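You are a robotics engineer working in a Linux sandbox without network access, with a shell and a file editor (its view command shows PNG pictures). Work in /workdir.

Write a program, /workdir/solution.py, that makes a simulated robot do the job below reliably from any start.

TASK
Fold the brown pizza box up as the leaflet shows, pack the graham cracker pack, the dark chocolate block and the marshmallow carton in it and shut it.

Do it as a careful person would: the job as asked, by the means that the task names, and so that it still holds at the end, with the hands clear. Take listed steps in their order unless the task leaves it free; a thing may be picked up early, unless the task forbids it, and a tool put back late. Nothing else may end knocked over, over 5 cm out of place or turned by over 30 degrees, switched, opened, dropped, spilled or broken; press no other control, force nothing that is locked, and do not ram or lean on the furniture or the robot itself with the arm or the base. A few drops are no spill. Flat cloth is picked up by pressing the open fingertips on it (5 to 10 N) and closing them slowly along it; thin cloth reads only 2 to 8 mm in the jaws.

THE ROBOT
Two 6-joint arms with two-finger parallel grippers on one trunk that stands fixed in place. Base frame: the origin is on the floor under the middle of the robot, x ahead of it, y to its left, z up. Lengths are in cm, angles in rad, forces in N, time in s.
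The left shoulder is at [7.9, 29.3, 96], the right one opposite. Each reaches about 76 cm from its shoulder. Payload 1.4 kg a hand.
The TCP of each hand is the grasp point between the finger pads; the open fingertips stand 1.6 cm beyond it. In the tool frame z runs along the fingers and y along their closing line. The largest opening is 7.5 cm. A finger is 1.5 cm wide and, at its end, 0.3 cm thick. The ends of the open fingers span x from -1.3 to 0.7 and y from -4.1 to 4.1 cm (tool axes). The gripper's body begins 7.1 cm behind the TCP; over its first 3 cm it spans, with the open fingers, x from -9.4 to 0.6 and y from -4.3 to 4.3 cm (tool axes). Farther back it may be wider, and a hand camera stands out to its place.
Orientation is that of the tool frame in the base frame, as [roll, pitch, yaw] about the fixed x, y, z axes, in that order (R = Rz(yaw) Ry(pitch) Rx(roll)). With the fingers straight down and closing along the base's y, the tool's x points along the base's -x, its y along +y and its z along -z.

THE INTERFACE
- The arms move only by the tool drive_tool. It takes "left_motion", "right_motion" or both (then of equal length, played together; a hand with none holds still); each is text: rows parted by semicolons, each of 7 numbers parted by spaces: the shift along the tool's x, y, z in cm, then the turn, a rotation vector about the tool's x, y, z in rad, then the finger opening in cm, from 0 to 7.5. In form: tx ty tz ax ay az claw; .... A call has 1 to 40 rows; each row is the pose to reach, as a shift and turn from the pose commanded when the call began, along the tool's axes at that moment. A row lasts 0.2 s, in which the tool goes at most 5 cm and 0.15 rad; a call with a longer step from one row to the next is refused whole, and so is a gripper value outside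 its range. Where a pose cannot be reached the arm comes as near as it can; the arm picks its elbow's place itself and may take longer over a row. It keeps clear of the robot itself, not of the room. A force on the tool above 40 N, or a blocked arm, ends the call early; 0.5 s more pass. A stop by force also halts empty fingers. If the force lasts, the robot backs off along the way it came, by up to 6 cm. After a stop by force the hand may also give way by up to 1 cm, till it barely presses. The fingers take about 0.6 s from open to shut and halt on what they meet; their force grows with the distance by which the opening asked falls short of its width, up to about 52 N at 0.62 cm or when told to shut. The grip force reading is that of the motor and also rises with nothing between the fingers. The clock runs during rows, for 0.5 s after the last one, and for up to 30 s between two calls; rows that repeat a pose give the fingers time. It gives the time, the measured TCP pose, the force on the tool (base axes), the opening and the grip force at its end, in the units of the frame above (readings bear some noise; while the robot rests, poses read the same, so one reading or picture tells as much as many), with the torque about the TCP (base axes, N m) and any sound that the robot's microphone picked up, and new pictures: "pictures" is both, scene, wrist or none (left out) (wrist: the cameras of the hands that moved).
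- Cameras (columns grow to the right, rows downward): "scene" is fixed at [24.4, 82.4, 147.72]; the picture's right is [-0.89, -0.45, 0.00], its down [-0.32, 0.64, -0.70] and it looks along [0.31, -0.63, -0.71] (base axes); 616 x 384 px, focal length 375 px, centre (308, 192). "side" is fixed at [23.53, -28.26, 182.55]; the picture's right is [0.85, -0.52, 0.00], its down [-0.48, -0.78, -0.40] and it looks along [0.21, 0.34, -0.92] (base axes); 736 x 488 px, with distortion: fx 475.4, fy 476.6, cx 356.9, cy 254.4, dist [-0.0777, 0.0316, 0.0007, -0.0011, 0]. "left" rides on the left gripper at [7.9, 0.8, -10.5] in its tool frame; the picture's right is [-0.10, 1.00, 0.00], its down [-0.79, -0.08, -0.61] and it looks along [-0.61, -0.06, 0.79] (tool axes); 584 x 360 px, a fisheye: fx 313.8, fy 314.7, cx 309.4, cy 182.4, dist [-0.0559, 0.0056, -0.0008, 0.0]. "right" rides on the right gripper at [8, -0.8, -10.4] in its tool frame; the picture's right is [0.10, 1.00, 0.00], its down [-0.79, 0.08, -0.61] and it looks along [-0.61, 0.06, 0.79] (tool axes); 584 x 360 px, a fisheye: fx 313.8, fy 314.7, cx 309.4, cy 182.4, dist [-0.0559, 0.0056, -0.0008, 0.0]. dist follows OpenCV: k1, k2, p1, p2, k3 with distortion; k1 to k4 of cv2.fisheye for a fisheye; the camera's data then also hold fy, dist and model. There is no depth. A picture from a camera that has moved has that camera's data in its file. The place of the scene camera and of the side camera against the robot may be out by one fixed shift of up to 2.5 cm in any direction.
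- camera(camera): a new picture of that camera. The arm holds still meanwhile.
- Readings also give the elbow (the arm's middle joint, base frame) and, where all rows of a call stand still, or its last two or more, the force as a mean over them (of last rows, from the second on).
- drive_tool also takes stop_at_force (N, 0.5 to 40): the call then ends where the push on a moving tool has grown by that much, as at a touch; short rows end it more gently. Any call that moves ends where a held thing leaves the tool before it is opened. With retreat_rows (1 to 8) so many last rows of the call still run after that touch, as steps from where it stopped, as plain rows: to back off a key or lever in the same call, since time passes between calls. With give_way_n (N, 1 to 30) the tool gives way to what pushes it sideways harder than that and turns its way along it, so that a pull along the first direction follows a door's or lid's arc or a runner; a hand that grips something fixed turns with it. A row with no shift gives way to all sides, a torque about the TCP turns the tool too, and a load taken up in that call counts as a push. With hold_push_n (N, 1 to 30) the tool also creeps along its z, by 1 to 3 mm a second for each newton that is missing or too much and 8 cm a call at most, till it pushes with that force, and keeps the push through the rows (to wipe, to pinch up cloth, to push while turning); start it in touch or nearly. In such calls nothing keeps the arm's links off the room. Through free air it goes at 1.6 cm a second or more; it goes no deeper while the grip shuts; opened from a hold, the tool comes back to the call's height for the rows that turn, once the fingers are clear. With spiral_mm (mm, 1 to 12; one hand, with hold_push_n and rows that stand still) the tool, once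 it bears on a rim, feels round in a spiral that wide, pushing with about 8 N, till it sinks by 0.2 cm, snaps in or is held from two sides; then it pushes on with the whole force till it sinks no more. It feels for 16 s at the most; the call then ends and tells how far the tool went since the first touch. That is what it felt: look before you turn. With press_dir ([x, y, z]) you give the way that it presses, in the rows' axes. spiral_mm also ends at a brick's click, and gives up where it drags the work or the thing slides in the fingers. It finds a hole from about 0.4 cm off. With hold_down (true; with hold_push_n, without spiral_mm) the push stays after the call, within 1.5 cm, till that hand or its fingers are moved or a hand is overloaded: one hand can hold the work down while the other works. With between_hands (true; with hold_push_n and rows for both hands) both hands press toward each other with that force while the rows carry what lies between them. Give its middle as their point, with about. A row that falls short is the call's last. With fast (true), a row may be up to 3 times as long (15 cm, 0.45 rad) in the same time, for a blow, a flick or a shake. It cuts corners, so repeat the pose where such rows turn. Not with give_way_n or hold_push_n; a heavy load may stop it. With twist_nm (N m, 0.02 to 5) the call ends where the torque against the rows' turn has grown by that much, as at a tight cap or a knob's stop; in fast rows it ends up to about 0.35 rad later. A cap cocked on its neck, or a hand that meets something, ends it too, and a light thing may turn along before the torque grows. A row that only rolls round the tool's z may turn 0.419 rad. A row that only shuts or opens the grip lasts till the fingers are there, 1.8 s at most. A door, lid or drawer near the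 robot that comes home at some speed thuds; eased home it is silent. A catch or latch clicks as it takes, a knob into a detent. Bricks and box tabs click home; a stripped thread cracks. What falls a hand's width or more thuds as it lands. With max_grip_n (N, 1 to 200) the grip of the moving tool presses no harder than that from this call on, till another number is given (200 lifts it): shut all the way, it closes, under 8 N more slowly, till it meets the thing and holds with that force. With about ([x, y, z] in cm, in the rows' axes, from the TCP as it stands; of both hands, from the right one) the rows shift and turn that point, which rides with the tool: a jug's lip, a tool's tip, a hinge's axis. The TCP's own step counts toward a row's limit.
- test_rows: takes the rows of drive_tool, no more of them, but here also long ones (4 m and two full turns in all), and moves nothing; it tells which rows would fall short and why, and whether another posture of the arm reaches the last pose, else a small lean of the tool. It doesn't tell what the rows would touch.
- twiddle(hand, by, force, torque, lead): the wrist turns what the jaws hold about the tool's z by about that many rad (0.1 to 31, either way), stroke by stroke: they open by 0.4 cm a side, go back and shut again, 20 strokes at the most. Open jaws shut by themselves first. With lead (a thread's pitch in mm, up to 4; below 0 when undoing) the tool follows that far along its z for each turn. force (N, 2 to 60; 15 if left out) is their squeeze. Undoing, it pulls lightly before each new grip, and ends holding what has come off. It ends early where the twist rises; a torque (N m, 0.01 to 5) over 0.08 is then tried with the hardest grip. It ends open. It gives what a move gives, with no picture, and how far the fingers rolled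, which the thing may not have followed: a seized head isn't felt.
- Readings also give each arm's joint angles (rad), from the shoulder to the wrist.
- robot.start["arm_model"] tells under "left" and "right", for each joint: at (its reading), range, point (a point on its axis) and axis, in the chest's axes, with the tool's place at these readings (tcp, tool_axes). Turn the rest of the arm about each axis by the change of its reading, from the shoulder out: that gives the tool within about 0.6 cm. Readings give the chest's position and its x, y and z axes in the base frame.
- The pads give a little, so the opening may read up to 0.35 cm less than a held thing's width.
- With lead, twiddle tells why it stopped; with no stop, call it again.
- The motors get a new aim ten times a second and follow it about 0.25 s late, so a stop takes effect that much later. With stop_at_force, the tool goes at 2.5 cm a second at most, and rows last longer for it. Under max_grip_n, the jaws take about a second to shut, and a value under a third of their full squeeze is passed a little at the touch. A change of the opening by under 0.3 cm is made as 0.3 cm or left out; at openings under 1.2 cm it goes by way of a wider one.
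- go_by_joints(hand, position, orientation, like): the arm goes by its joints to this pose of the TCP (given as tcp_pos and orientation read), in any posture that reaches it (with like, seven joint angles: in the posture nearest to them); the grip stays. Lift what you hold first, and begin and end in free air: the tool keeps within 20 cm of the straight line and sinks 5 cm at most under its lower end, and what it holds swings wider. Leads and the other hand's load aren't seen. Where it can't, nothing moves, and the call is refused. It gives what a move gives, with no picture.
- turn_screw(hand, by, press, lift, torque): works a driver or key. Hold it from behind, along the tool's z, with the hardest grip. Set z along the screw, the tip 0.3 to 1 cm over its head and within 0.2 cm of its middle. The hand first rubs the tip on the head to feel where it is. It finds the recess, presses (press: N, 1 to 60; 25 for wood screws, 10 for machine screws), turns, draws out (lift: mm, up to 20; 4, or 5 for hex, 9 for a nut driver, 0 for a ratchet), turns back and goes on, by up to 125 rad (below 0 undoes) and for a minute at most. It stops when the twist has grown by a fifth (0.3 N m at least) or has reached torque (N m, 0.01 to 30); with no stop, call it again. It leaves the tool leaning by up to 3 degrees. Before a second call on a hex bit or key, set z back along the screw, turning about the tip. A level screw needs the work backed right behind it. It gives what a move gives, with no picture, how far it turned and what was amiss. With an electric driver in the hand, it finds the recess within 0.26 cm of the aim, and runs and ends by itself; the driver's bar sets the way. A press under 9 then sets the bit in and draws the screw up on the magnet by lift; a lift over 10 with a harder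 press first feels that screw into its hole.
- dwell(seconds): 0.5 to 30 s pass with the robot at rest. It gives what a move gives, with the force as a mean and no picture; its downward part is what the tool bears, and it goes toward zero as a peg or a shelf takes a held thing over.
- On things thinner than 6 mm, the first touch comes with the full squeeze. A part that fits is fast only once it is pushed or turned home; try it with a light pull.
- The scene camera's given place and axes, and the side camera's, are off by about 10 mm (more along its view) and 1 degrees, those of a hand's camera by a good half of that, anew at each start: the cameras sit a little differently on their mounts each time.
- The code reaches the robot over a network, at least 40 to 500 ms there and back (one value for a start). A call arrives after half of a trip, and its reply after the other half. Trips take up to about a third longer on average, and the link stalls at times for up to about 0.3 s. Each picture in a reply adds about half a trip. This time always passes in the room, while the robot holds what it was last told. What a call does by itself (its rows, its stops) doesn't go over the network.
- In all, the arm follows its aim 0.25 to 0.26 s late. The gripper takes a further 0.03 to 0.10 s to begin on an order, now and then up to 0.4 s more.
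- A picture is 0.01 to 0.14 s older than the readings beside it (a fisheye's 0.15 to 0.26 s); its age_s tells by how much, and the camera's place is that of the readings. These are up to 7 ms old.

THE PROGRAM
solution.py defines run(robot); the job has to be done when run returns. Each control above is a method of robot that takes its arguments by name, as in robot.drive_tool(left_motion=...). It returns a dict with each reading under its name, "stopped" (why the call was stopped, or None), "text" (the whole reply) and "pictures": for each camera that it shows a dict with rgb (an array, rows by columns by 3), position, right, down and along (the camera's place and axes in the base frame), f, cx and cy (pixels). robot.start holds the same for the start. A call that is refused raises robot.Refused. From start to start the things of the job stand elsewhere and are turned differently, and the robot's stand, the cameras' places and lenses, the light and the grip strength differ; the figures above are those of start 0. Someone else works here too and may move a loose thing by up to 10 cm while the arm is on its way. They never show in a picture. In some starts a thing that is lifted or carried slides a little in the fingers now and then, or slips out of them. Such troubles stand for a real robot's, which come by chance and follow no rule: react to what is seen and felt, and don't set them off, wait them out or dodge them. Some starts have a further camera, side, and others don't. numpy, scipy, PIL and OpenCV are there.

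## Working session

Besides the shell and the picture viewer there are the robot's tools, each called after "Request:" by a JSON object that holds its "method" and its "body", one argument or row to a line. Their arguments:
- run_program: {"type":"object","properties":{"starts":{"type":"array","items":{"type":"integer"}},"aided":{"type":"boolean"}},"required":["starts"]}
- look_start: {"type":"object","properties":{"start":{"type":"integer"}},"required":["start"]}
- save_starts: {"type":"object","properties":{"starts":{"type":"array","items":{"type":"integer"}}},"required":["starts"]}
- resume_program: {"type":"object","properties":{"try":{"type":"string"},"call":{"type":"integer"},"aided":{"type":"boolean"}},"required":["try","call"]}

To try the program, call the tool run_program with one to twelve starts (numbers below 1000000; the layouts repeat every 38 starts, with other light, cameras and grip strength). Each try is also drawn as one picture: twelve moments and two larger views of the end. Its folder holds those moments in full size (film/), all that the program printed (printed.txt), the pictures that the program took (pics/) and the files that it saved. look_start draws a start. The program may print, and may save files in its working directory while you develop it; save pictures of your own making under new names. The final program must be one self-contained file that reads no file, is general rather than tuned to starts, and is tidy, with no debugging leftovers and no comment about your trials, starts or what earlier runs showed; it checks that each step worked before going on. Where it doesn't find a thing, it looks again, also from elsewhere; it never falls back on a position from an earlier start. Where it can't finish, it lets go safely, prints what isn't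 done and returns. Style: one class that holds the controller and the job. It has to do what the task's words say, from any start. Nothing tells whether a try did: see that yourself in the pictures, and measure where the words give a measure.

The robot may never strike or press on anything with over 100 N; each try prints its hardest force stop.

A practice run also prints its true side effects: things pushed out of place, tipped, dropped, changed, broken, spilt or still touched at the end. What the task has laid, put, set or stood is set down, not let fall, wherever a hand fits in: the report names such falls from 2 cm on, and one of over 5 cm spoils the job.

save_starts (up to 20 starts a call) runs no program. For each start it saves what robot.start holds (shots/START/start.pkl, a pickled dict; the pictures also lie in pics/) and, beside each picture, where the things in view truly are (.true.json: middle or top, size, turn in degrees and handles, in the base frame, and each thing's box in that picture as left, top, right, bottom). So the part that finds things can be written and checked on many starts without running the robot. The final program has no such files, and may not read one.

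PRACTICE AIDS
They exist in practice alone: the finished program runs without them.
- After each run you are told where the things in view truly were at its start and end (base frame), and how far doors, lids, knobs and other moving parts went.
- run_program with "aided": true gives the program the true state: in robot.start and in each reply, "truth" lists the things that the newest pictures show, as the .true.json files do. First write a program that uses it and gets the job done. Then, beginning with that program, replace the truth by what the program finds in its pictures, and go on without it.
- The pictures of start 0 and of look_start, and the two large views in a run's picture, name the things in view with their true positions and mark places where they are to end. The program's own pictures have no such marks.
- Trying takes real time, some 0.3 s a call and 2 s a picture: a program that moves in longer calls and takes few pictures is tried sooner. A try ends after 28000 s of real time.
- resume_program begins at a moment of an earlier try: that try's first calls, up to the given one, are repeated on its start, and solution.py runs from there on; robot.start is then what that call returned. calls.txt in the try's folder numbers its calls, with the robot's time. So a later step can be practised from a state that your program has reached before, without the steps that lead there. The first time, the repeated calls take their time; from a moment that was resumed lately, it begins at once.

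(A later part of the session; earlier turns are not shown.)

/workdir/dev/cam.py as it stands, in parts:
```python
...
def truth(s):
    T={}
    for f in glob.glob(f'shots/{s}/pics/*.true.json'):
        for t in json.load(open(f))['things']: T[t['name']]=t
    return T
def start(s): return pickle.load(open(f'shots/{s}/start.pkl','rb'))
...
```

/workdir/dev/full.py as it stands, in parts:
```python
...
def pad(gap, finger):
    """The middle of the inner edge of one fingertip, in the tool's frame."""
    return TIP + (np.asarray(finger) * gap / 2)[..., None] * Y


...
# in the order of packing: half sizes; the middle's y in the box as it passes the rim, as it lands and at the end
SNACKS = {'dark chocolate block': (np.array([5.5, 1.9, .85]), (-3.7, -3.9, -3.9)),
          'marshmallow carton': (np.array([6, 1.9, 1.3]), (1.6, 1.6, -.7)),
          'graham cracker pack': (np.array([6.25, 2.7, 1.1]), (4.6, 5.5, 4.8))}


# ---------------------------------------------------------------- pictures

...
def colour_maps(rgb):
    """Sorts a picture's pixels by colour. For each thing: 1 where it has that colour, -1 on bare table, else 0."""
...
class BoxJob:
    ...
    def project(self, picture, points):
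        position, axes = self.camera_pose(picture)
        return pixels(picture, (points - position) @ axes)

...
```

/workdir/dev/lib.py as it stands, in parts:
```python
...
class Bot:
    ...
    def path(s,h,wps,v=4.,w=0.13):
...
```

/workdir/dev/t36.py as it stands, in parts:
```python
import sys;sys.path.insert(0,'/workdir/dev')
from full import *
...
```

View /workdir/view/b.png

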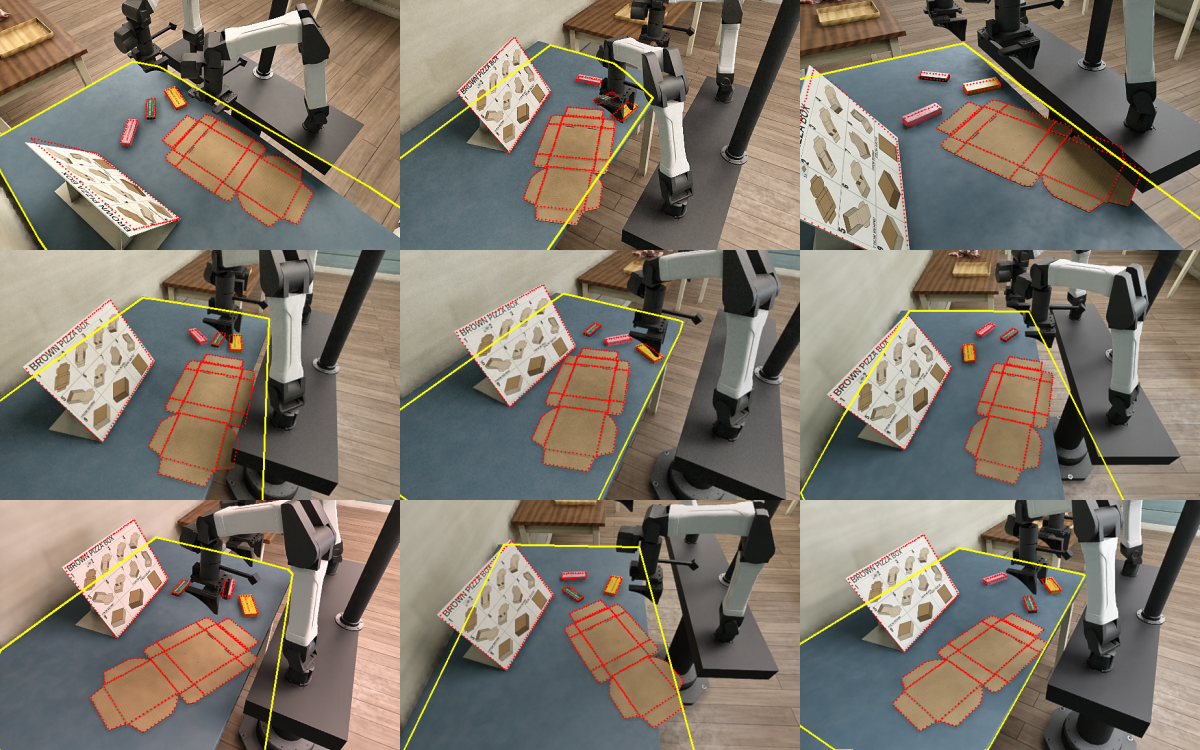

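```bash
cd /workdir; cat > dev/t37.py <<'P'
import sys;sys.path.insert(0,'/workdir/dev')
from full import *
from cam import truth,start,project
ims=[]
for s,n in((6,'graham cracker pack'),(18,'graham cracker pack'),(26,'graham cracker pack'),(7,'dark chocolate block'),(10,'dark chocolate block')):
  col=[]
  for c in('scene','side'):
    cam=start(s)['pictures'][c];u,v=project(cam,truth(s)[n]['centre']).astype(int);M=colour_maps(cam['rgb'])
    a=np.pad(cam['rgb'],((50,50),(50,50),(0,0)))[v+10:v+90,u:u+100];m=np.pad(M[n],50)[v+10:v+90,u:u+100]
    col+=[a,np.repeat((127+127*m)[...,None],3,2).astype(np.uint8)]
  ims.append(np.vstack(col))
cv2.imwrite('view/b.png',cv2.resize(np.hstack(ims),None,fx=2,fy=2,interpolation=cv2.INTER_NEAREST)[...,::-1])
P
python3 dev/t37.py
```

```text
(no output)
```

View /workdir/view/b.png

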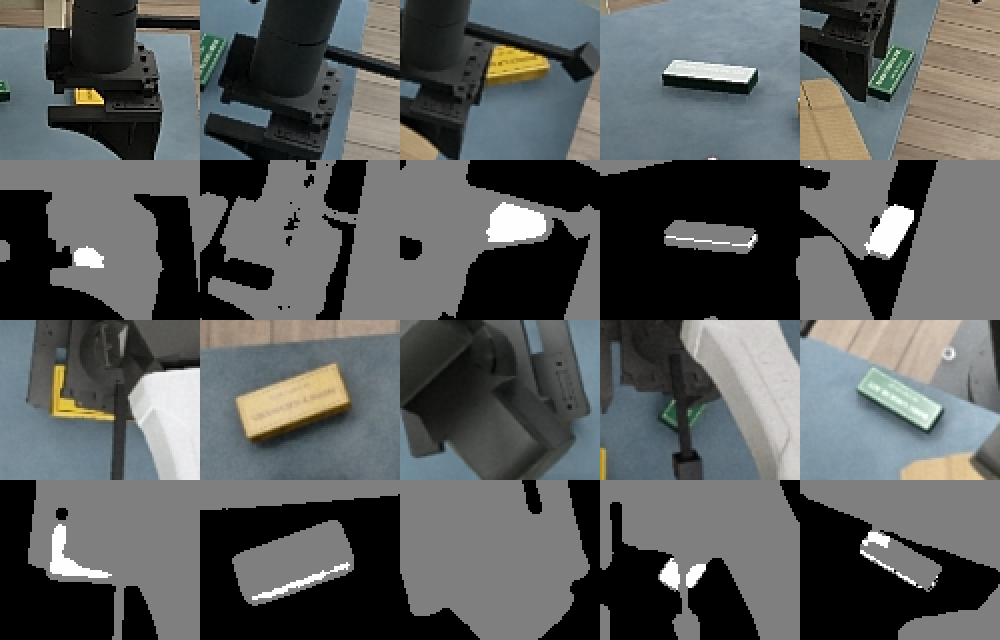

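```bash
cd /workdir; ls src dev | head -100; wc -l src/*.py; cat dev/build.sh; cat dev/last.sh
```

```text
dev:
__pycache__
aid.py
build.sh
cal37.pkl
cam.py
exp.py
exp0.py
full.py
geom.py
kin.py
last.sh
lib.py
mont.py
pairs.pkl
rect.py
stiff.pkl
summ.py
sweep37.pkl
t1.py
t10.py
t11.py
t12.py
t13.py
t14.py
t15.py
t2.py
t20.py
t21.py
t22.py
t23.py
t24.py
t25.py
t26.py
t27.py
t28.py
t29.py
t3.py
t30.py
t31.py
t32.py
t33.py
t34.py
t35.py
t36.py
t37.py
t4.py
t5.py
t6.py
t7.py
t8.py
t9.py
vis.py
x37.pkl

src:
a_head.py
b_view.py
c_rig.py
d_see.py
e_fold.py
f_ears.py
g_front.py
h_lid.py
i_pack.py
j_shut.py
  302 src/a_head.py
  106 src/b_view.py
  260 src/c_rig.py
  197 src/d_see.py
  264 src/e_fold.py
   49 src/f_ears.py
   94 src/g_front.py
  116 src/h_lid.py
   54 src/i_pack.py
   83 src/j_shut.py
 1525 total
cd /workdir; cat src/[a-z]_*.py > dev/full.py
d=$(ls -d /workdir/runs/* | tail -1); python3 - $d/log.txt ${1:-170} <<'P'
import sys,re
prev={}
for ln in open(sys.argv[1]):
    ln=ln.rstrip()
    if '|' in ln:
        a,b=ln.rsplit('|',1);w=b.split();cur={'box':' '.join(w[:4]),**dict(x.split('=') for x in w[4:])}
        ch=[(v if k=='box' else k+'='+v) for k,v in cur.items() if prev.get(k)!=v]+[k+'=0' for k in prev if k not in cur];prev=cur
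        ln=a+'| '+' '.join(ch)
    print(re.sub(r'\[ +','[',re.sub(r' +',' ',ln))[:int(sys.argv[2])])
P
tail -4 $d/printed.txt | cut -c1-200
```

```bash
cd /workdir; cat src/a_head.py src/b_view.py
```

```text
"""Folds a pizza box from its flat blank, packs three snacks in it and shuts it.

Lengths are in cm, forces in N, creases in degrees. The box's frame has its origin on the table under the
middle of the base, y toward the lid, x toward the far side and z up.
"""
import cv2
import numpy as np
from scipy.spatial import ConvexHull
from scipy.spatial.transform import Rotation

# ---------------------------------------------------------------- the robot

HANDS = ('left', 'right')
OTHER = {'left': 'right', 'right': 'left'}
SIGN = {'left': -1, 'right': 1}
CHEST = np.array([6., 0, 96])
UPPER, FORE, WRIST, FLANGE = 26.4, (24.5, 6.0), 7.4, (4.4, 0.0, 16.63)
LOW = np.array([-2.58, -1.54, 0.035, -1.536, 0.035, -2.06])
HIGH = np.array([3.02, 2.06, 3.05, 1.536, 3.107, 2.06])
STIFF = np.array([80., 80, 80, 10, 10, 10])
FLEX = .1
MOST_LAG = 11.8
TOOL = np.array([[0., 0, 1], [0, 1, 0], [-1, 0, 0]])
TIP = np.array([-.05, 0, 1.6])
X, Y, Z = np.eye(3)
DOWN = np.diag([1., -1, -1])


def turn(axis, angle):
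    """Rotation matrices about a coordinate axis."""
    c, s = np.cos(angle), np.sin(angle)
    i, j = (axis + 1) % 3, (axis + 2) % 3
    R = np.zeros(np.shape(angle) + (3, 3))
    R[..., axis, axis] = 1
    R[..., i, i], R[..., j, j], R[..., j, i], R[..., i, j] = c, c, s, -s
    return R


def rotation(vector):
    vector = np.array(vector, float)
    return Rotation.from_rotvec(vector.reshape(-1, 3)).as_matrix().reshape(vector.shape + (3,))


def rotvec(R):
    return Rotation.from_matrix(np.reshape(R, (-1, 3, 3))).as_rotvec().reshape(np.shape(R)[:-1])


def apply(R, v):
    return (R @ np.asarray(v, float)[..., None])[..., 0]


def length(v):
    return np.linalg.norm(v, axis=-1)


def unit(v):
    return v / (length(v)[..., None] + 1e-12)


def grid(*values):
    """All combinations of the values, one flat array for each."""
    return [a.ravel().astype(float) for a in np.meshgrid(*values, indexing='ij')]


def leaning(lean, toward, camera):
    """Axes of a hand that points down, its camera at one bearing, and is then leaned toward another."""
    lean, toward, camera = np.radians(np.broadcast_arrays(lean, toward, camera))
    return turn(2, toward) @ turn(1, lean) @ turn(2, camera - toward) @ DOWN


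def chain(hand, q):
    """TCP, tool axes, and each joint's origin and axis."""
    s = SIGN[hand]
    R0 = turn(2, s * q[..., 0])
    R1 = R0 @ turn(1, q[..., 1])
    R2 = R1 @ turn(1, q[..., 2] - np.pi / 2)
    R3 = R2 @ turn(1, q[..., 3])
    R = R3 @ turn(2, s * (np.pi / 2 - q[..., 4])) @ turn(0, s * q[..., 5]) @ TOOL
    shoulder = CHEST - 30 * s * Y + 2 * R0[..., 0]
    elbow = shoulder + UPPER * R1[..., 2]
    wrist = elbow + FORE[0] * R2[..., 0] + FORE[1] * R2[..., 2]
    flange = wrist + WRIST * R3[..., 0]
    origins = np.stack([shoulder - 2 * R0[..., 0], shoulder, elbow, wrist, flange, flange], -2)
    axes = np.stack([s * R0[..., 2], R0[..., 1], R0[..., 1], R0[..., 1], -s * R3[..., 2], s * R[..., 2]], -2)
    return flange + apply(R, FLANGE), R, origins, axes


def inverse(hand, p, R):
    """Joint angles of a pose; beyond the reach, the elbow's angle falls far below its range."""
    s = SIGN[hand]
    w = p - apply(R, FLANGE) - CHEST + 30 * s * Y
    swing = np.arctan2(w[..., 1], w[..., 0])
    M = turn(2, -swing) @ R @ TOOL.T
    pitch = np.arctan2(-M[..., 2, 0], M[..., 0, 0])
    yaw = np.arcsin(np.clip(M[..., 1, 0], -1, 1))
    roll = np.arctan2(-M[..., 1, 2], M[..., 1, 1])
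    out = np.hypot(w[..., 0], w[..., 1]) - 2 - WRIST * np.cos(pitch)
    up = w[..., 2] + WRIST * np.sin(pitch)
    fore = np.hypot(*FORE)
    c = (out ** 2 + up ** 2 - UPPER ** 2 - fore ** 2) / (2 * UPPER * fore)
    bend = np.arccos(np.clip(c, -1, 1))
    shoulder = np.arctan2(out, up) - np.arctan2(fore * np.sin(bend), UPPER + fore * np.cos(bend))
    elbow = bend + np.arctan2(FORE[1], FORE[0])
    wrist = pitch - shoulder - elbow + np.pi / 2
    return np.stack([s * swing, shoulder, np.where(c < 1, elbow, -c), wrist, np.pi / 2 - s * yaw, s * roll], -1)


def slack(q):
    """How far the joints are from their ends; a nearly straight elbow counts as an end."""
    return np.minimum(np.minimum(q - LOW, HIGH - q).min(-1), .5 * (q[..., 2] - .45))


def finger_section(depth):
    """Least x, greatest x and thickness of a finger, so far behind its tip."""
    return -.8 - .78 * depth, .7 + 0 * depth, np.minimum(.3 + .23 * depth, 1.4)


def finger_balls():
    balls = []
    for depth, count in ((.3, 2), (1.2, 3), (2.4, 3), (3.8, 3), (5.4, 4), (7.2, 4)):
        low, high, thick = finger_section(depth)
        r = thick / 2 + .1
        balls += [(x, side * thick / 2, 1.6 - depth, r) for x in np.linspace(low + r, high - r, count) for side in (-1, 1)]
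    return np.array(balls)


FINGERS = finger_balls()
PALM = np.array([(x, y, -9, 2.1) for x in (-7.4, -4.4, -1.4) for y in (-2.4, 2.4)] + [(-8.6, y, -6.4, 1.2) for y in (-4.6, 4.6)]
                + [(-4.4, 0, -13, 3.3), (3.5, 0, -12, 1.3), (8.7, 0, -12, 2.2)])
# balls round the links: how many joints lie before the link, the place in its frame, the radius
LINKS = np.array([(2, 0, 0, 13.2, 4.6), (2, 0, 0, 19.8, 4.6), (2, 0, -.5, 26.4, 5.2)] + [(3, x, 0, z, 4.1) for x, z in ((6, 4), (12, 6), (19, 5.6), (25, 6))]
                 + [(4, 1.8, 0, 1, 4.5), (4, 5, 0, 7.3, 3.3), (4, 8.5, 0, 7.3, 3.4), (4, 7.4, 0, 2.5, 3.2), (4, 7.4, 0, -1, 3.4)])
RADII = np.r_[FINGERS[:, 3], PALM[:, 3], LINKS[:, 4]]
IS_FINGER = np.arange(len(RADII)) < len(FINGERS)
IS_ROOT = np.flatnonzero(FINGERS[:, 2] < -3)


def arm_balls(hand, q, gap):
    """Middles of the balls, with RADII, that wrap the fingers, the hand and the arm."""
    p, R, origins, _ = chain(hand, q)
    joint = LINKS[:, 0].astype(int) - 1
    pitches = (np.cumsum(q[..., 1:4], -1) - [0, np.pi / 2, np.pi / 2])[..., joint - 1]
    links = origins[..., joint, :] + apply(turn(1, pitches), LINKS[:, 1:4]) @ turn(2, -SIGN[hand] * q[..., 0])
    spread = np.r_[np.sign(FINGERS[:, 1]), np.zeros(len(PALM))][:, None] * Y / 2
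    local = np.r_[FINGERS, PALM][:, :3] + np.asarray(gap, float)[..., None, None] * spread
    return np.concatenate([p[..., None, :] + local @ np.swapaxes(R, -1, -2), links], -2)


def distance_to_block(points, block):
    middle, R, half = block
    d = np.abs((points - middle) @ R) - half
    return length(np.maximum(d, 0)) + np.minimum(d.max(-1), 0)


TRUNK = [(np.array([0, 0, 87.]), np.eye(3), np.array([16, 45, 2.5])), (np.array([-6, 0, 100.]), np.eye(3), np.array([8, 8, 60.]))]

# ---------------------------------------------------------------- the blank

CARD = .3


def mirrored(outline, x=1, y=1):
    return (np.array(outline) * [x, y])[::x * y]


def rectangle(half_width, start, end):
    return np.array([(-half_width, start), (half_width, start), (half_width, end), (-half_width, end)])


SIDE = [(8.65, -8.82), (14.15, -8.82), (14.15, 8.82), (8.65, 8.82)]
EAR = [(8.95, 8.82), (14.0, 8.82), (14.0, 12.9), (13.1, 14.7), (8.95, 14.7)]
WING = [(8.17, 15.3), (9.3, 15.75), (10.9, 17.1), (12.2, 18.9), (12.95, 20.6), (12.95, 29.7), (8.17, 31.4)]
# name: parent, the way from its crease to its free edge, the crease's place along that way, outline; all lying flat
PANELS = {
    'base': (None, Y, 0, rectangle(8.65, -9.15, 9.15)),
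    'near side': ('base', -X, 8.65, mirrored(SIDE, x=-1)),
    'far side': ('base', X, 8.65, mirrored(SIDE)),
    'near front ear': ('near side', -Y, 8.82, mirrored(EAR, -1, -1)),
    'far front ear': ('far side', -Y, 8.82, mirrored(EAR, y=-1)),
    'near back ear': ('near side', Y, 8.82, mirrored(EAR, x=-1)),
    'far back ear': ('far side', Y, 8.82, mirrored(EAR)),
    'front wall': ('base', -Y, 9.15, rectangle(8.75, -14.66, -9.15)),
    'wall top': ('front wall', -Y, 14.66, rectangle(8.3, -15.34, -14.66)),
    'inner wall': ('wall top', -Y, 15.34, rectangle(8.25, -20.8, -15.34)),
    'back wall': ('base', Y, 9.16, rectangle(8.75, 9.16, 14.67)),
    'lid': ('back wall', Y, 14.67, rectangle(8.3, 14.67, 32)),
    'near wing': ('lid', -X, 8.17, mirrored(WING, x=-1)),
    'far wing': ('lid', X, 8.17, mirrored(WING)),
    'lid flap': ('lid', Y, 32, np.array([(-7.7, 32), (7.7, 32), (6.6, 36.8), (-6.6, 36.8)]))}


def panel_frames(folds):
    """For each panel, R and t that take a point of its middle plane, as it lay flat, to the box's frame."""
    frames = {}
    for name, (parent, out, crease, _) in PANELS.items():
        if parent is None:
            frames[name] = np.eye(3), CARD / 2 * Z
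            continue
        R = turn(int(out[0] != 0), (out[1] - out[0]) * np.radians(folds[name]))
        Rp, tp = frames[parent]
        frames[name] = Rp @ R, tp + Rp @ (crease * (out - R @ out))
    return frames


def width_of(name):
    _, out, crease, outline = PANELS[name]
    return (outline @ out[:2]).max() - crease


def hinge_of(name, place=0.):
    """A point on a flap's crease in the flat blank, so far from the middle of its free edge."""
    _, out, crease, outline = PANELS[name]
    along = np.cross(Z, out)
    edge = outline[outline @ out[:2] > crease + width_of(name) - .01]
    return crease * out + np.multiply.outer(edge.mean(0) @ along[:2] + place, along) + CARD / 2 * Z


def pinching(name, states, point, bearing, finger):
    """Fingertip places and axes, for each state (second axis), of hands (first axis) that pinch a panel.

    The fingertips are at a point of the flat blank and come from a bearing in its plane.
    """
    R, t = map(np.array, zip(*(panel_frames(folds)[name] for folds in states)))
    flat = turn(2, np.radians(bearing)) @ turn(1, np.pi / 2) @ turn(2, finger * np.pi / 2) @ DOWN
    return apply(R, np.asarray(point, float)[..., None, :]) + t, R @ flat[..., None, :, :]


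def outside(outline, points):
    """How far points lie outside a convex outline; below zero within it."""
    along = np.roll(outline, -1, 0) - outline
    normals = unit(np.c_[along[:, 1], -along[:, 0]])
    return (points[..., :2] @ normals.T - (outline * normals).sum(1)).max(-1)


def finger_rims(gap, finger, depth):
    """Points on the long edges of both fingers, or of the one on that side, from the middle of the tip."""
    low, high, thick = finger_section(depth)
    return np.concatenate([np.c_[x, side * (gap / 2 + y), 1.6 - depth] for x in (low, high) for y in (0 * thick, thick)
                           for side in ((finger,) if finger else (-1, 1))]) - TIP - finger * gap / 2 * Y


def just_touching(name, folds, tip, R, gap, away, finger=0):
    """Shifts fingertips along `away` to where the fingers (both, or the one on that side) just touch a panel."""
    rims = finger_rims(gap, finger, np.arange(0, 6, .12))
    Rp, tp = panel_frames(folds)[name]
    shifts = np.arange(4, -2, -.05)
    points = (tip + rims @ R.T + shifts[:, None, None] * away - tp) @ Rp
    hit = ((np.abs(points[..., 2]) < CARD / 2 + .03) & (outside(PANELS[name][3], points) < 0)).any(1)
    return tip + away * (shifts[hit.argmax()] if hit.any() else 0)


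class Trouble(Exception):
    """A step that cannot be done as planned."""


LID = 'back wall', 'lid', 'lid flap'
LID_OVER = 97, 23, -30
LIFT_GAP, EAR_GAP, HOOK_GAP = 5., 4., 1.6
# how far from its edge the inner finger stands while a flap is squeezed, and how far the hand then rolls
SQUEEZES = {'near side': (6.7, 28), 'far side': (6.7, 28), 'inner wall': (5.6, 34), 'near wing': (6, 30), 'far wing': (6, 30), 'lid flap': (6, 30)}
PARKED = np.array([-.45, -.1, 1.75, 1.3, 1.57, -.45])


def pad(gap, finger):
    """The middle of the inner edge of one fingertip, in the tool's frame."""
    return TIP + (np.asarray(finger) * gap / 2)[..., None] * Y


def straddling(out, skew, roll, pitch, finger):
    """Axes of a hand with one finger on the side `out`: turned about the vertical, leaned outward, then toward its camera."""
    bearing = np.arctan2(out[1], out[0]) + np.radians(skew) + finger * np.pi / 2
    return turn(2, bearing) @ turn(0, finger * np.radians(roll)) @ turn(1, np.radians(pitch)) @ DOWN


def lowest(R, gap=0, finger=0):
    """How far the lowest corner of the shut fingertips, or of one finger, lies under their middle."""
    return -(finger_rims(gap, finger, np.zeros(1)) @ R[2]).min()


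def poor_catch(R, out):
    """A cost for a finger's pad that would ride over a flat edge, or hang over it, rather than catch it."""
    rims = np.array([(x, 0, -depth) for depth in (0, 4.) for x in finger_section(depth)[:2]]) @ np.swapaxes(R, -1, -2)
    lead, height = -(rims @ out), rims[..., 2]
    low = height[:, :2].argmin(1)
    rows = np.arange(len(R))
    lead, height = lead - lead[rows, low][:, None], height - height[rows, low][:, None]
    blunt = np.where(height[rows, 1 - low] > .08, lead[rows, 1 - low] - .3 * height[rows, 1 - low], 0)
    overhang = (lead[:, 2:] / np.maximum(height[:, 2:], .1)).max(1)
    return (10 * np.maximum(blunt, 0)) ** 2 + (np.maximum(overhang, 0) / .2) ** 2



def overhang(R, way):
    """How far a finger's long edges lean that way, for each cm of height."""
    edges = np.array([(0, 0, -1), (-.78, 0, -1)]) @ np.swapaxes(R, -1, -2)
    return (edges @ way / np.maximum(edges[..., 2], .1)).max(-1)


# in the order of packing: half sizes; the middle's y in the box as it passes the rim, as it lands and at the end
SNACKS = {'dark chocolate block': (np.array([5.5, 1.9, .85]), (-3.7, -3.9, -3.9)),
          'marshmallow carton': (np.array([6, 1.9, 1.3]), (1.6, 1.6, -.7)),
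          'graham cracker pack': (np.array([6.25, 2.7, 1.1]), (4.6, 5.5, 4.8))}


# ---------------------------------------------------------------- pictures

LEAFLET_SLOPE, LEAFLET_HALF = 1.1, np.array([21, 9.7, 13.3])
# the flat, convex plates of each thing: outlines and half thickness
PLATES = {'box': ([outline for *_, outline in PANELS.values()], CARD / 2), 'leaflet': ([rectangle(21, 0, 29.7)], .1),
          **{name: ([rectangle(half[0], -half[1], half[1])], half[2]) for name, (half, _) in SNACKS.items()}}
# hues in degrees and least saturation
COLOURS = {'box': (-8, 16, .25), 'dark chocolate block': (65, 140, .15), 'marshmallow carton': (-75, -14, .15), 'graham cracker pack': (15, 45, .65)}
# everything that is estimated from pictures, and how well it is known at first
ARM_ERRORS = [.05] * 6 + [1] * 3 + [.02] * 3 + [.7] * 3 + [.02] * 3
UNKNOWNS = {'left': ARM_ERRORS, 'right': ARM_ERRORS, 'scene': [2] * 3 + [.02] * 3, 'side': [2] * 3 + [.02] * 3, 'shake': [.06] * 3 + [.003] * 3, 'table': [3],
            **dict.fromkeys(PLATES, [0] * 3), **dict.fromkeys(PANELS, [0])}
SLOTS = {name: np.arange(end - len(errors), end) for (name, errors), end in zip(UNKNOWNS.items(), np.cumsum([*map(len, UNKNOWNS.values())]))}


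def rim_samples(outlines, step=.6):
    """Evenly spaced points round plates: the plate's number, the point and the way out."""
    samples = []
    for number, outline in enumerate(outlines):
        for a, b in zip(outline, np.roll(outline, -1, 0)):
            count, along = int(length(b - a) / step), unit(b - a)
            samples += [(number, (*(a + t * (b - a)), 0), (along[1], -along[0], 0)) for t in (np.arange(count) + .5) / max(count, 1)]
    return [np.array(column) for column in zip(*samples)]


RIMS = {thing: rim_samples(outlines) for thing, (outlines, _) in PLATES.items()}


def pose_of(picture):
    """A camera's place and axes as its picture tells them."""
    return np.array(picture['position']), Rotation.from_matrix(np.array([picture[axis] for axis in ('right', 'down', 'along')]).T).as_matrix()


def pixels(picture, points):
    """Where points of a camera's frame appear; those behind it land far outside."""
    x, y, z = np.moveaxis(points, -1, 0)
    k, r = picture.get('dist', [0] * 5), np.hypot(x, y) + 1e-9
    angle = np.arctan2(r, z)
    if picture.get('model') == 'fisheye':
        scale = angle * np.polyval([*k[3::-1], 1], angle ** 2) / r
        u, v = x * scale, y * scale
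    else:
        u, v = x / r * np.tan(np.minimum(angle, 1)), y / r * np.tan(np.minimum(angle, 1))
        square = u * u + v * v
        scale = np.polyval([k[4], k[1], k[0], 1], square)
        u, v = u * scale + 2 * k[2] * u * v + k[3] * (square + 2 * u * u), v * scale + k[2] * (square + 2 * v * v) + 2 * k[3] * u * v
    return np.stack([picture['cx'] + picture['f'] * u, picture['cy'] + picture.get('fy', picture['f']) * v], -1)


def sample(image, uv):
    """An image's values at the nearest pixels, zero beyond its border."""
    u, v = np.moveaxis(np.rint(uv).astype(int), -1, 0)
    return image[v.clip(0, image.shape[0] - 1), u.clip(0, image.shape[1] - 1)] * ((u >= 0) & (u < image.shape[1]) & (v >= 0) & (v < image.shape[0]))


def colour_maps(rgb):
    """Sorts a picture's pixels by colour. For each thing: 1 where it has that colour, -1 on bare table, else 0."""
    smooth = cv2.GaussianBlur(rgb.astype(np.float32), (0, 0), .8)
    red, green, blue = np.moveaxis(np.log(smooth + 6), -1, 0)
    warm, lush, light = red - blue, green - (red + blue) / 2, smooth.mean(-1)
    bluish = (warm < -.06) & (np.abs(lush - .06) < .09) & (light > 45)
    if bluish.mean() > .04:
        warm, lush = warm - np.clip(np.median(warm[bluish]) + .26, -.15, .15), lush - np.median(lush[bluish]) + .06
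    table = (warm < -.11) & (np.abs(lush - .055) < .085) & (light > 22)
    top = np.zeros(table.shape, np.uint8)
    count, labels, stats, _ = cv2.connectedComponentsWithStats(cv2.erode((table & (light > 40)).astype(np.uint8), np.ones((3, 3))))
    large = np.flatnonzero(stats[1:, 4] > stats[1:, 4].max(initial=0) / 8) + 1
    if count > 1:
        cv2.fillConvexPoly(top, cv2.convexHull(cv2.findNonZero(np.isin(labels, large).astype(np.uint8))), 1)
    hue, saturation = np.degrees(np.arctan2(lush, warm)), np.hypot(lush, warm)
    maps = {thing: (hue > low) & (hue < high) & (saturation > least) & (light > 18) & ~table for thing, (low, high, least) in COLOURS.items()}
    maps['leaflet'] = (saturation < .22) & (warm > -.05) & (light > 110)
    maps = {thing: 1. * (own & (top > 0) if thing == 'box' else own) - table for thing, own in maps.items()}
    return {**maps, 'table': table, 'top': top, 'smooth': smooth}


def find_edges(picture, thing, uv, normals, widths):
    """How far along each normal a thing's colour gives way to the table's; nan where it does not within the width."""
    steps = np.arange(-widths.max() - 5, widths.max() + 5.1, .5)
    spots = (uv[:, None] + steps[:, None] * normals[:, None]).astype(np.float32)
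    profiles = cv2.remap(picture['smooth'], spots, None, cv2.INTER_LINEAR)
    own, k = sample(picture[thing], spots), np.arange(10, len(steps) - 10)
    inner = (own[:, k - 5] > 0) | (own[:, k - 8] > 0) if thing in COLOURS else own[:, k - 7] > 0
    valid = inner & (own[:, k - 7] >= 0) & (own[:, k + 6] < 0) & (own[:, k + 10] < 0) & (np.abs(steps[k]) <= widths[:, None])
    tint = profiles @ np.array([-.9, 1.6, -.7] if thing == 'dark chocolate block' else [1, 0, -.8], np.float32)
    fall = (tint[:, k - 2] - tint[:, k + 2]) * valid
    best, rows = fall.argmax(1).clip(1, len(k) - 2), np.arange(len(uv))
    before, peak, after = (fall[rows, best + i] for i in (-1, 0, 1))
    offsets = steps[k][best] + .25 * np.clip((before - after) / np.minimum(before - 2 * peak + after, -1e-6), -1, 1)
    return np.where((peak > 3) & (before > 0) & (after > 0), offsets, np.nan)


def find_fingertip(picture, guess, reach=32):
    """The top of the dark finger that rises into a window round a pixel."""
    u, v = np.rint(guess).astype(int)
    window = cv2.resize(picture['smooth'][v - reach:v + reach + 14, u - reach:u + reach].max(-1), None, fx=4, fy=4, interpolation=cv2.INTER_CUBIC)
    level, dark = cv2.threshold(window.clip(0, 255).astype(np.uint8), 0, 1, cv2.THRESH_OTSU + cv2.THRESH_BINARY_INV)
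    count, labels, stats, _ = cv2.connectedComponentsWithStats(dark)
    rising = [k for k in range(1, count) if stats[k, 1] + stats[k, 3] == len(window) and 4 < stats[k, 1] < len(window) - 40]
    if not rising:
        return np.full(2, np.nan)
    finger = labels == max(rising, key=lambda k: stats[k, 4])
    top = np.argmax(finger.sum(1) >= 8)
    return (np.array([np.flatnonzero(finger[top + 6]).mean(), top]) + .5) / 4 - .5 + [u - reach, v - reach]
```

```bash
cd /workdir; cat src/c_rig.py
```

```text
class BoxJob:
    def __init__(self, robot):
        self.robot = robot
        self.readings = dict(robot.start)
        self.state = np.zeros(sum(map(len, SLOTS.values())))
        self.spread = np.diag(np.concatenate([*UNKNOWNS.values()]) ** 2.)
        self.state[SLOTS['table']] = CHEST[2] - 22
        self.found, self.packed = set(), set()
        self.mounts = {}
        for hand in HANDS:
            (p, R), (position, axes) = self.read_pose(hand), pose_of(robot.start['pictures'][hand])
            self.mounts[hand] = (position - p) @ R, R.T @ axes
        self.aim = {}
        self.busy = set()
        self.heard = ''
        self.gap = {hand: min(7.5, self.readings[hand + '_finger_gap']) for hand in HANDS}

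    # ------------------------------------------------------------ frames and readings

    @property
    def box(self):
        return self.value('box')

    @property
    def table(self):
        return self.value('table')[0]

    @property
    def folds(self):
        return {name: self.state[SLOTS[name][0]] for name in PANELS}

    @property
    def things(self):
        """Blocks round the leaflet and the snacks that have been found."""
        halves = {name: SNACKS[name][0] if name in SNACKS else LEAFLET_HALF for name in self.found}
        return {name: (np.r_[self.value(name)[:2], self.table + half[2]], turn(2, self.value(name)[2]), half) for name, half in halves.items()}

    def call(self, control, **arguments):
        try:
            reply = getattr(self.robot, control)(**arguments)
        except self.robot.Refused as refusal:
            raise Trouble(f'{control} was refused: {refusal}')
        self.readings.update(reply)
        self.heard += ' '.join(line for line in reply['text'].splitlines() if line.startswith('heard'))
        return reply

    def joints(self, hand):
        return np.delete(self.readings[hand + '_joint angles'], 2)

    def bent(self, hand, q):
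        """The joints' readings, with what the gears give under the load behind the motors."""
        return q - FLEX * (inverse(hand, *self.aim[hand]) - q) if hand in self.aim else q

    def read_pose(self, hand):
        R = Rotation.from_euler('xyz', self.readings[hand + '_orientation']).as_matrix()
        return np.array(self.readings[hand + '_tcp_pos']), R

    def box_frame(self):
        return np.r_[self.box[:2], self.table], turn(2, self.box[2])

    def mounting(self, hand):
        """R and t from the frame in which an arm is read to the room."""
        errors = self.value(hand)
        R = rotation(errors[9:12])
        return R, CHEST - R @ CHEST + errors[6:9]

    def tip(self, hand, at=TIP):
        """Where a point of the hand truly is, and the hand's axes, in the box's frame."""
        p, R = chain(hand, self.bent(hand, self.joints(hand)) + self.value(hand)[:6])[:2]
        (Rm, tm), (origin, Rb) = self.mounting(hand), self.box_frame()
        return (Rm @ (p + R @ at) + tm - origin) @ Rb, Rb.T @ Rm @ R

    def joints_for(self, hand, tips, R, at=TIP):
        """The readings with which a point of the hand is at these places of the box's frame."""
        (Rm, tm), (origin, Rb) = self.mounting(hand), self.box_frame()
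        p = ((tips - apply(R, at)) @ Rb.T + origin - tm) @ Rm
        return inverse(hand, p, Rm.T @ Rb @ R) - self.value(hand)[:6]

    def yielding(self, hand, q, force, at=TIP):
        """How far the soft joints give way while a point of the hand pushes with a force."""
        p, R, origins, axes = chain(hand, q)
        levers = np.cross(axes, (p + apply(R, at))[..., None, :] - origins) / 100
        return apply(levers, apply(self.box_frame()[1], force)) * (1 + FLEX) / STIFF

    @staticmethod
    def bearable(hand, q, lead):
        """The share of a lead of the command over the joints that does not count as a blocked arm."""
        return np.minimum(1, MOST_LAG / (length(chain(hand, q + lead)[0] - chain(hand, q)[0]) + 1e-6))

    def leading(self, hand, q, lead):
        return q + lead * self.bearable(hand, q, lead)[..., None]

    # ------------------------------------------------------------ planning

    def balls(self, hand, q, gap):
        Rm, tm = self.mounting(hand)
        return (arm_balls(hand, q + self.value(hand)[:6], gap) @ Rm.T + tm).astype(np.float32)

    def panel_blocks(self, folds):
        origin, Rb = self.box_frame()
        blocks = {}
        for name, (R, t) in panel_frames(folds).items():
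            low, high = PANELS[name][3].min(0), PANELS[name][3].max(0)
            middle = R @ np.r_[(low + high) / 2, 0] + t
            if middle[2] > .6:
                blocks[name] = origin + Rb @ middle, Rb @ R, np.r_[high - low, CARD] / 2
        return blocks

    def room(self, balls, folds=None, touching=(), yielding=()):
        """Free space around an arm, less what it should keep; the fingers may touch the table and what is named."""
        above = balls[..., 2] - RADII - self.table - .5
        least = np.minimum(above[..., ~IS_FINGER].min(-1), 2 * above[..., IS_ROOT].min(-1))
        for block in TRUNK:
            least = np.minimum(least, (distance_to_block(balls, block) - RADII)[..., :-len(LINKS)].min(-1) - 1)
            least = np.minimum(least, (distance_to_block(balls[..., -9:, :], block) - RADII[-9:]).min(-1))
        for name, block in {**self.things, **self.panel_blocks(folds or self.folds)}.items():
            free = distance_to_block(balls, block) - RADII - np.where(IS_FINGER, -.5, .5) + 3.5 * (name in yielding)
            least = np.minimum(least, (free[..., ~IS_FINGER] if name in touching else free).min(-1))
        return least

    @staticmethod
    def apart(a, b):
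        """Free space between the balls of two arms, less what they should keep."""
        squares = (a * a).sum(-1)[..., :, None] + (b * b).sum(-1)[..., None, :] - 2 * a @ np.swapaxes(b, -1, -2)
        keep = RADII + np.where(IS_FINGER, .4, 1)
        return (np.sqrt(np.maximum(squares, 0)) - keep[:, None] - keep).min((-1, -2))

    def postures(self, hand, tips, R, gap, cost=0., states=(None,), touching=(), force=(0, 0, 0), at=TIP, best=60, stepwise=False, yielding=()):
        """Ranks ways to hold the hand (first axis) on a path (second axis); gives their numbers, costs and balls.

        The hand keeps clear of the box in all the states, or stepwise in the one for each place of the path.
        """
        q = self.joints_for(hand, np.asarray(tips, float), R if R.ndim == 4 else R[:, None], at)
        lead = self.yielding(hand, q, force, at)
        share = self.bearable(hand, q, lead)
        margin = np.minimum(slack(q), slack(q + lead * share[..., None])).min(1)
        cost = cost + 25 * (1 - share.min(1)) ** 2 + 4 * np.maximum(0, 1 - margin / .2) ** 2 + np.where(margin < .03, 1e3, 0)
        kept = np.argsort(cost)[:500]
        kept = kept[cost[kept] < 1e3]
        if not len(kept):
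            return kept, cost[kept], np.zeros((0, q.shape[1], len(RADII), 3))
        balls = self.balls(hand, q[kept], gap)
        free = np.min([self.room(balls[:, k:k + 1] if stepwise else balls, folds, touching, yielding).min(1) for k, folds in enumerate(states)], 0)
        cost = cost[kept] + self.tightness(free, 2)
        order = np.argsort(cost)
        order = np.r_[order[:best // 2], order[best // 2::6]][:best]
        return kept[order], cost[order], balls[order]

    @staticmethod
    def tightness(free, ample):
        return 4 * np.maximum(0, 1 - free / ample) ** 2 + np.where(free < 0, 20, 0)

    def best_pair(self, first, second):
        """The cheapest two postures in which each arm goes its path clear of the other, that stands at its path's end."""
        if not len(first[0]) or not len(second[0]):
            return np.inf, None, None
        costs = np.array([cost + second[1] + self.tightness(np.minimum(self.apart(balls[None], second[2][:, -1:]).min(1),
                                                                       self.apart(balls[None, -1:], second[2]).min(1)), 3)
                          for cost, balls in zip(*first[1:])])
        i, j = np.unravel_index(costs.argmin(), costs.shape)
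        return costs[i, j], first[0][i], second[0][j]

    def route(self, hand, goal, gap):
        """Joint angles that lead through free air to the goal, or None."""
        start, other = self.joints(hand), OTHER[hand]
        still = self.balls(other, self.joints(other), self.gap[other])

        def free(q):
            balls = self.balls(hand, q, gap)
            return np.minimum(np.minimum(self.room(balls), self.apart(balls, still)), balls[..., 0, 2] - self.table - 1)

        def line(a, b):
            return np.linspace(a, b, 2 + int(np.abs(b - a).max() / .06))[1:]

        def passes(path):
            near = np.minimum(ends[0] + 4 * length(path - start), ends[1] + 4 * length(path - goal))
            return (free(path) > np.minimum(2, near) - .3).all()

        ends = free(np.array([start, goal]))
        if ends[1] < -.5:
            return None
        if passes(line(start, goal)):
            return line(start, goal)
        chance = np.random.default_rng(0)
        for spread in (.15, .3, .6):
            vias = start + chance.random((300, 1)) * (goal - start) + chance.normal(0, spread, (300, 6))
            vias = vias[(slack(vias) > .05) & (free(vias) > 3)]
            for via in vias[np.argsort(length(vias - start) + length(vias - goal))][:60]:
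                path = np.r_[line(start, via), line(via, goal)]
                if passes(path):
                    return path
        return None

    # ------------------------------------------------------------ moving

    def take_bearing(self, hand):
        """Makes the pose that the arm is commanded to known, by commanding one."""
        p, R = self.read_pose(hand)
        self.call('go_by_joints', hand=hand, position=[float(v) for v in p + .5 * Z], like=self.readings[hand + '_joint angles'],
                  orientation=self.readings[hand + '_orientation'])
        self.aim[hand] = p + .5 * Z, R

    def drive(self, hand, q, gaps, speed, **options):
        """Commands the poses of these joint angles, one after the other, at about `speed` cm a row."""
        (p0, R0), gap0, rows = self.aim.get(hand) or self.read_pose(hand), self.gap[hand] or self.readings[hand + '_finger_gap'], []
        for p, R, gap in zip(*chain(hand, q)[:2], np.broadcast_to(gaps, len(q))):
            swing = rotvec(R0.T @ R)
            count = int(max(length(p - p0) / speed, length(swing) / min(.14, speed / 15), min(4, abs(gap - gap0) / speed / 1.5))) + 1
            rows += [(p0 + t * (p - p0), R0 @ rotation(t * swing), gap and gap0 + t * (gap - gap0)) for t in np.arange(1, count + 1) / count]
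            p0, R0, gap0 = p, R, gap
        for first in range(0, len(rows), 40):
            part = rows[first:first + 40]
            known = hand in self.aim
            p0, R0 = self.aim.pop(hand, None) or self.read_pose(hand)
            text = '; '.join(' '.join(f'{v:.4f}' for v in (*(p - p0) @ R0, *rotvec(R0.T @ R), gap)) for p, R, gap in part)
            reply = self.call('drive_tool', **{hand + '_motion': text}, **options)
            self.gap[hand] = part[-1][2]
            if reply['stopped'] or 'out of reach' in reply['text']:
                raise Trouble(f'the {hand} arm stopped: {reply["stopped"] or "out of reach"}')
            if known:
                self.aim[hand] = part[-1][:2]

    def move(self, hand, tips, R, gap, force=(0, 0, 0), at=TIP, speed=3., **options):
        """Takes a point of the hand through places of the box's frame, pushing there with a force."""
        q = self.joints_for(hand, np.atleast_2d(np.array(tips, float)), R, at)
        if slack(q).min() < -.05:
            raise Trouble(f'the {hand} arm cannot reach')
        self.drive(hand, np.clip(self.leading(hand, q, self.yielding(hand, q, force, at)), LOW, HIGH), gap, speed, **options)

    def shove(self, hand, tips, R, gap, at, forces, frames, limits, speed=.8):
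        """Pushes through places one at a time, learning from each miss what more force it takes, in turning frames."""
        learnt = np.zeros(3)
        for tip, axes, force, frame, limit in zip(tips, np.broadcast_to(R, (len(tips), 3, 3)), forces, frames, np.array(limits)):
            for _ in range(3):
                learnt = np.clip(learnt, -limit, limit)
                self.move(hand, tip, axes, gap, force + frame @ learnt, at, speed)
                self.talk and self.rep(hand, '%s %s' % (tip.round(1), (force + frame @ learnt).round(1)), at)
                give = self.yielding(hand, self.joints(hand), np.eye(3), at)
                miss = tip - self.tip(hand, at)[0]
                learnt = learnt + .8 * np.linalg.solve(100 / (1 + FLEX) * (give * STIFF) @ give.T, miss) @ frame
                if miss @ frame[:, 2] < 1.2:
                    break
        return force + frame @ np.clip(learnt, -limit, limit)

    def travel(self, hand, goal, gap):
        """Goes through free air to these joint angles; the other arm makes way if it has to."""
        if hand not in self.aim:
            self.take_bearing(hand)
        path = self.route(hand, goal, max(gap, self.gap[hand]))
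        if path is None and OTHER[hand] not in self.busy and length(goal - PARKED) > .01:
            self.park(OTHER[hand])
            path = self.route(hand, goal, max(gap, self.gap[hand]))
        if path is None:
            raise Trouble(f'no free way for the {hand} arm')
        self.drive(hand, path[(len(path) - 1) % 2::2], gap, 4.8)

    def park(self, hand):
        if length(self.joints(hand) - PARKED) > .2:
            self.travel(hand, PARKED, self.gap[hand])
```

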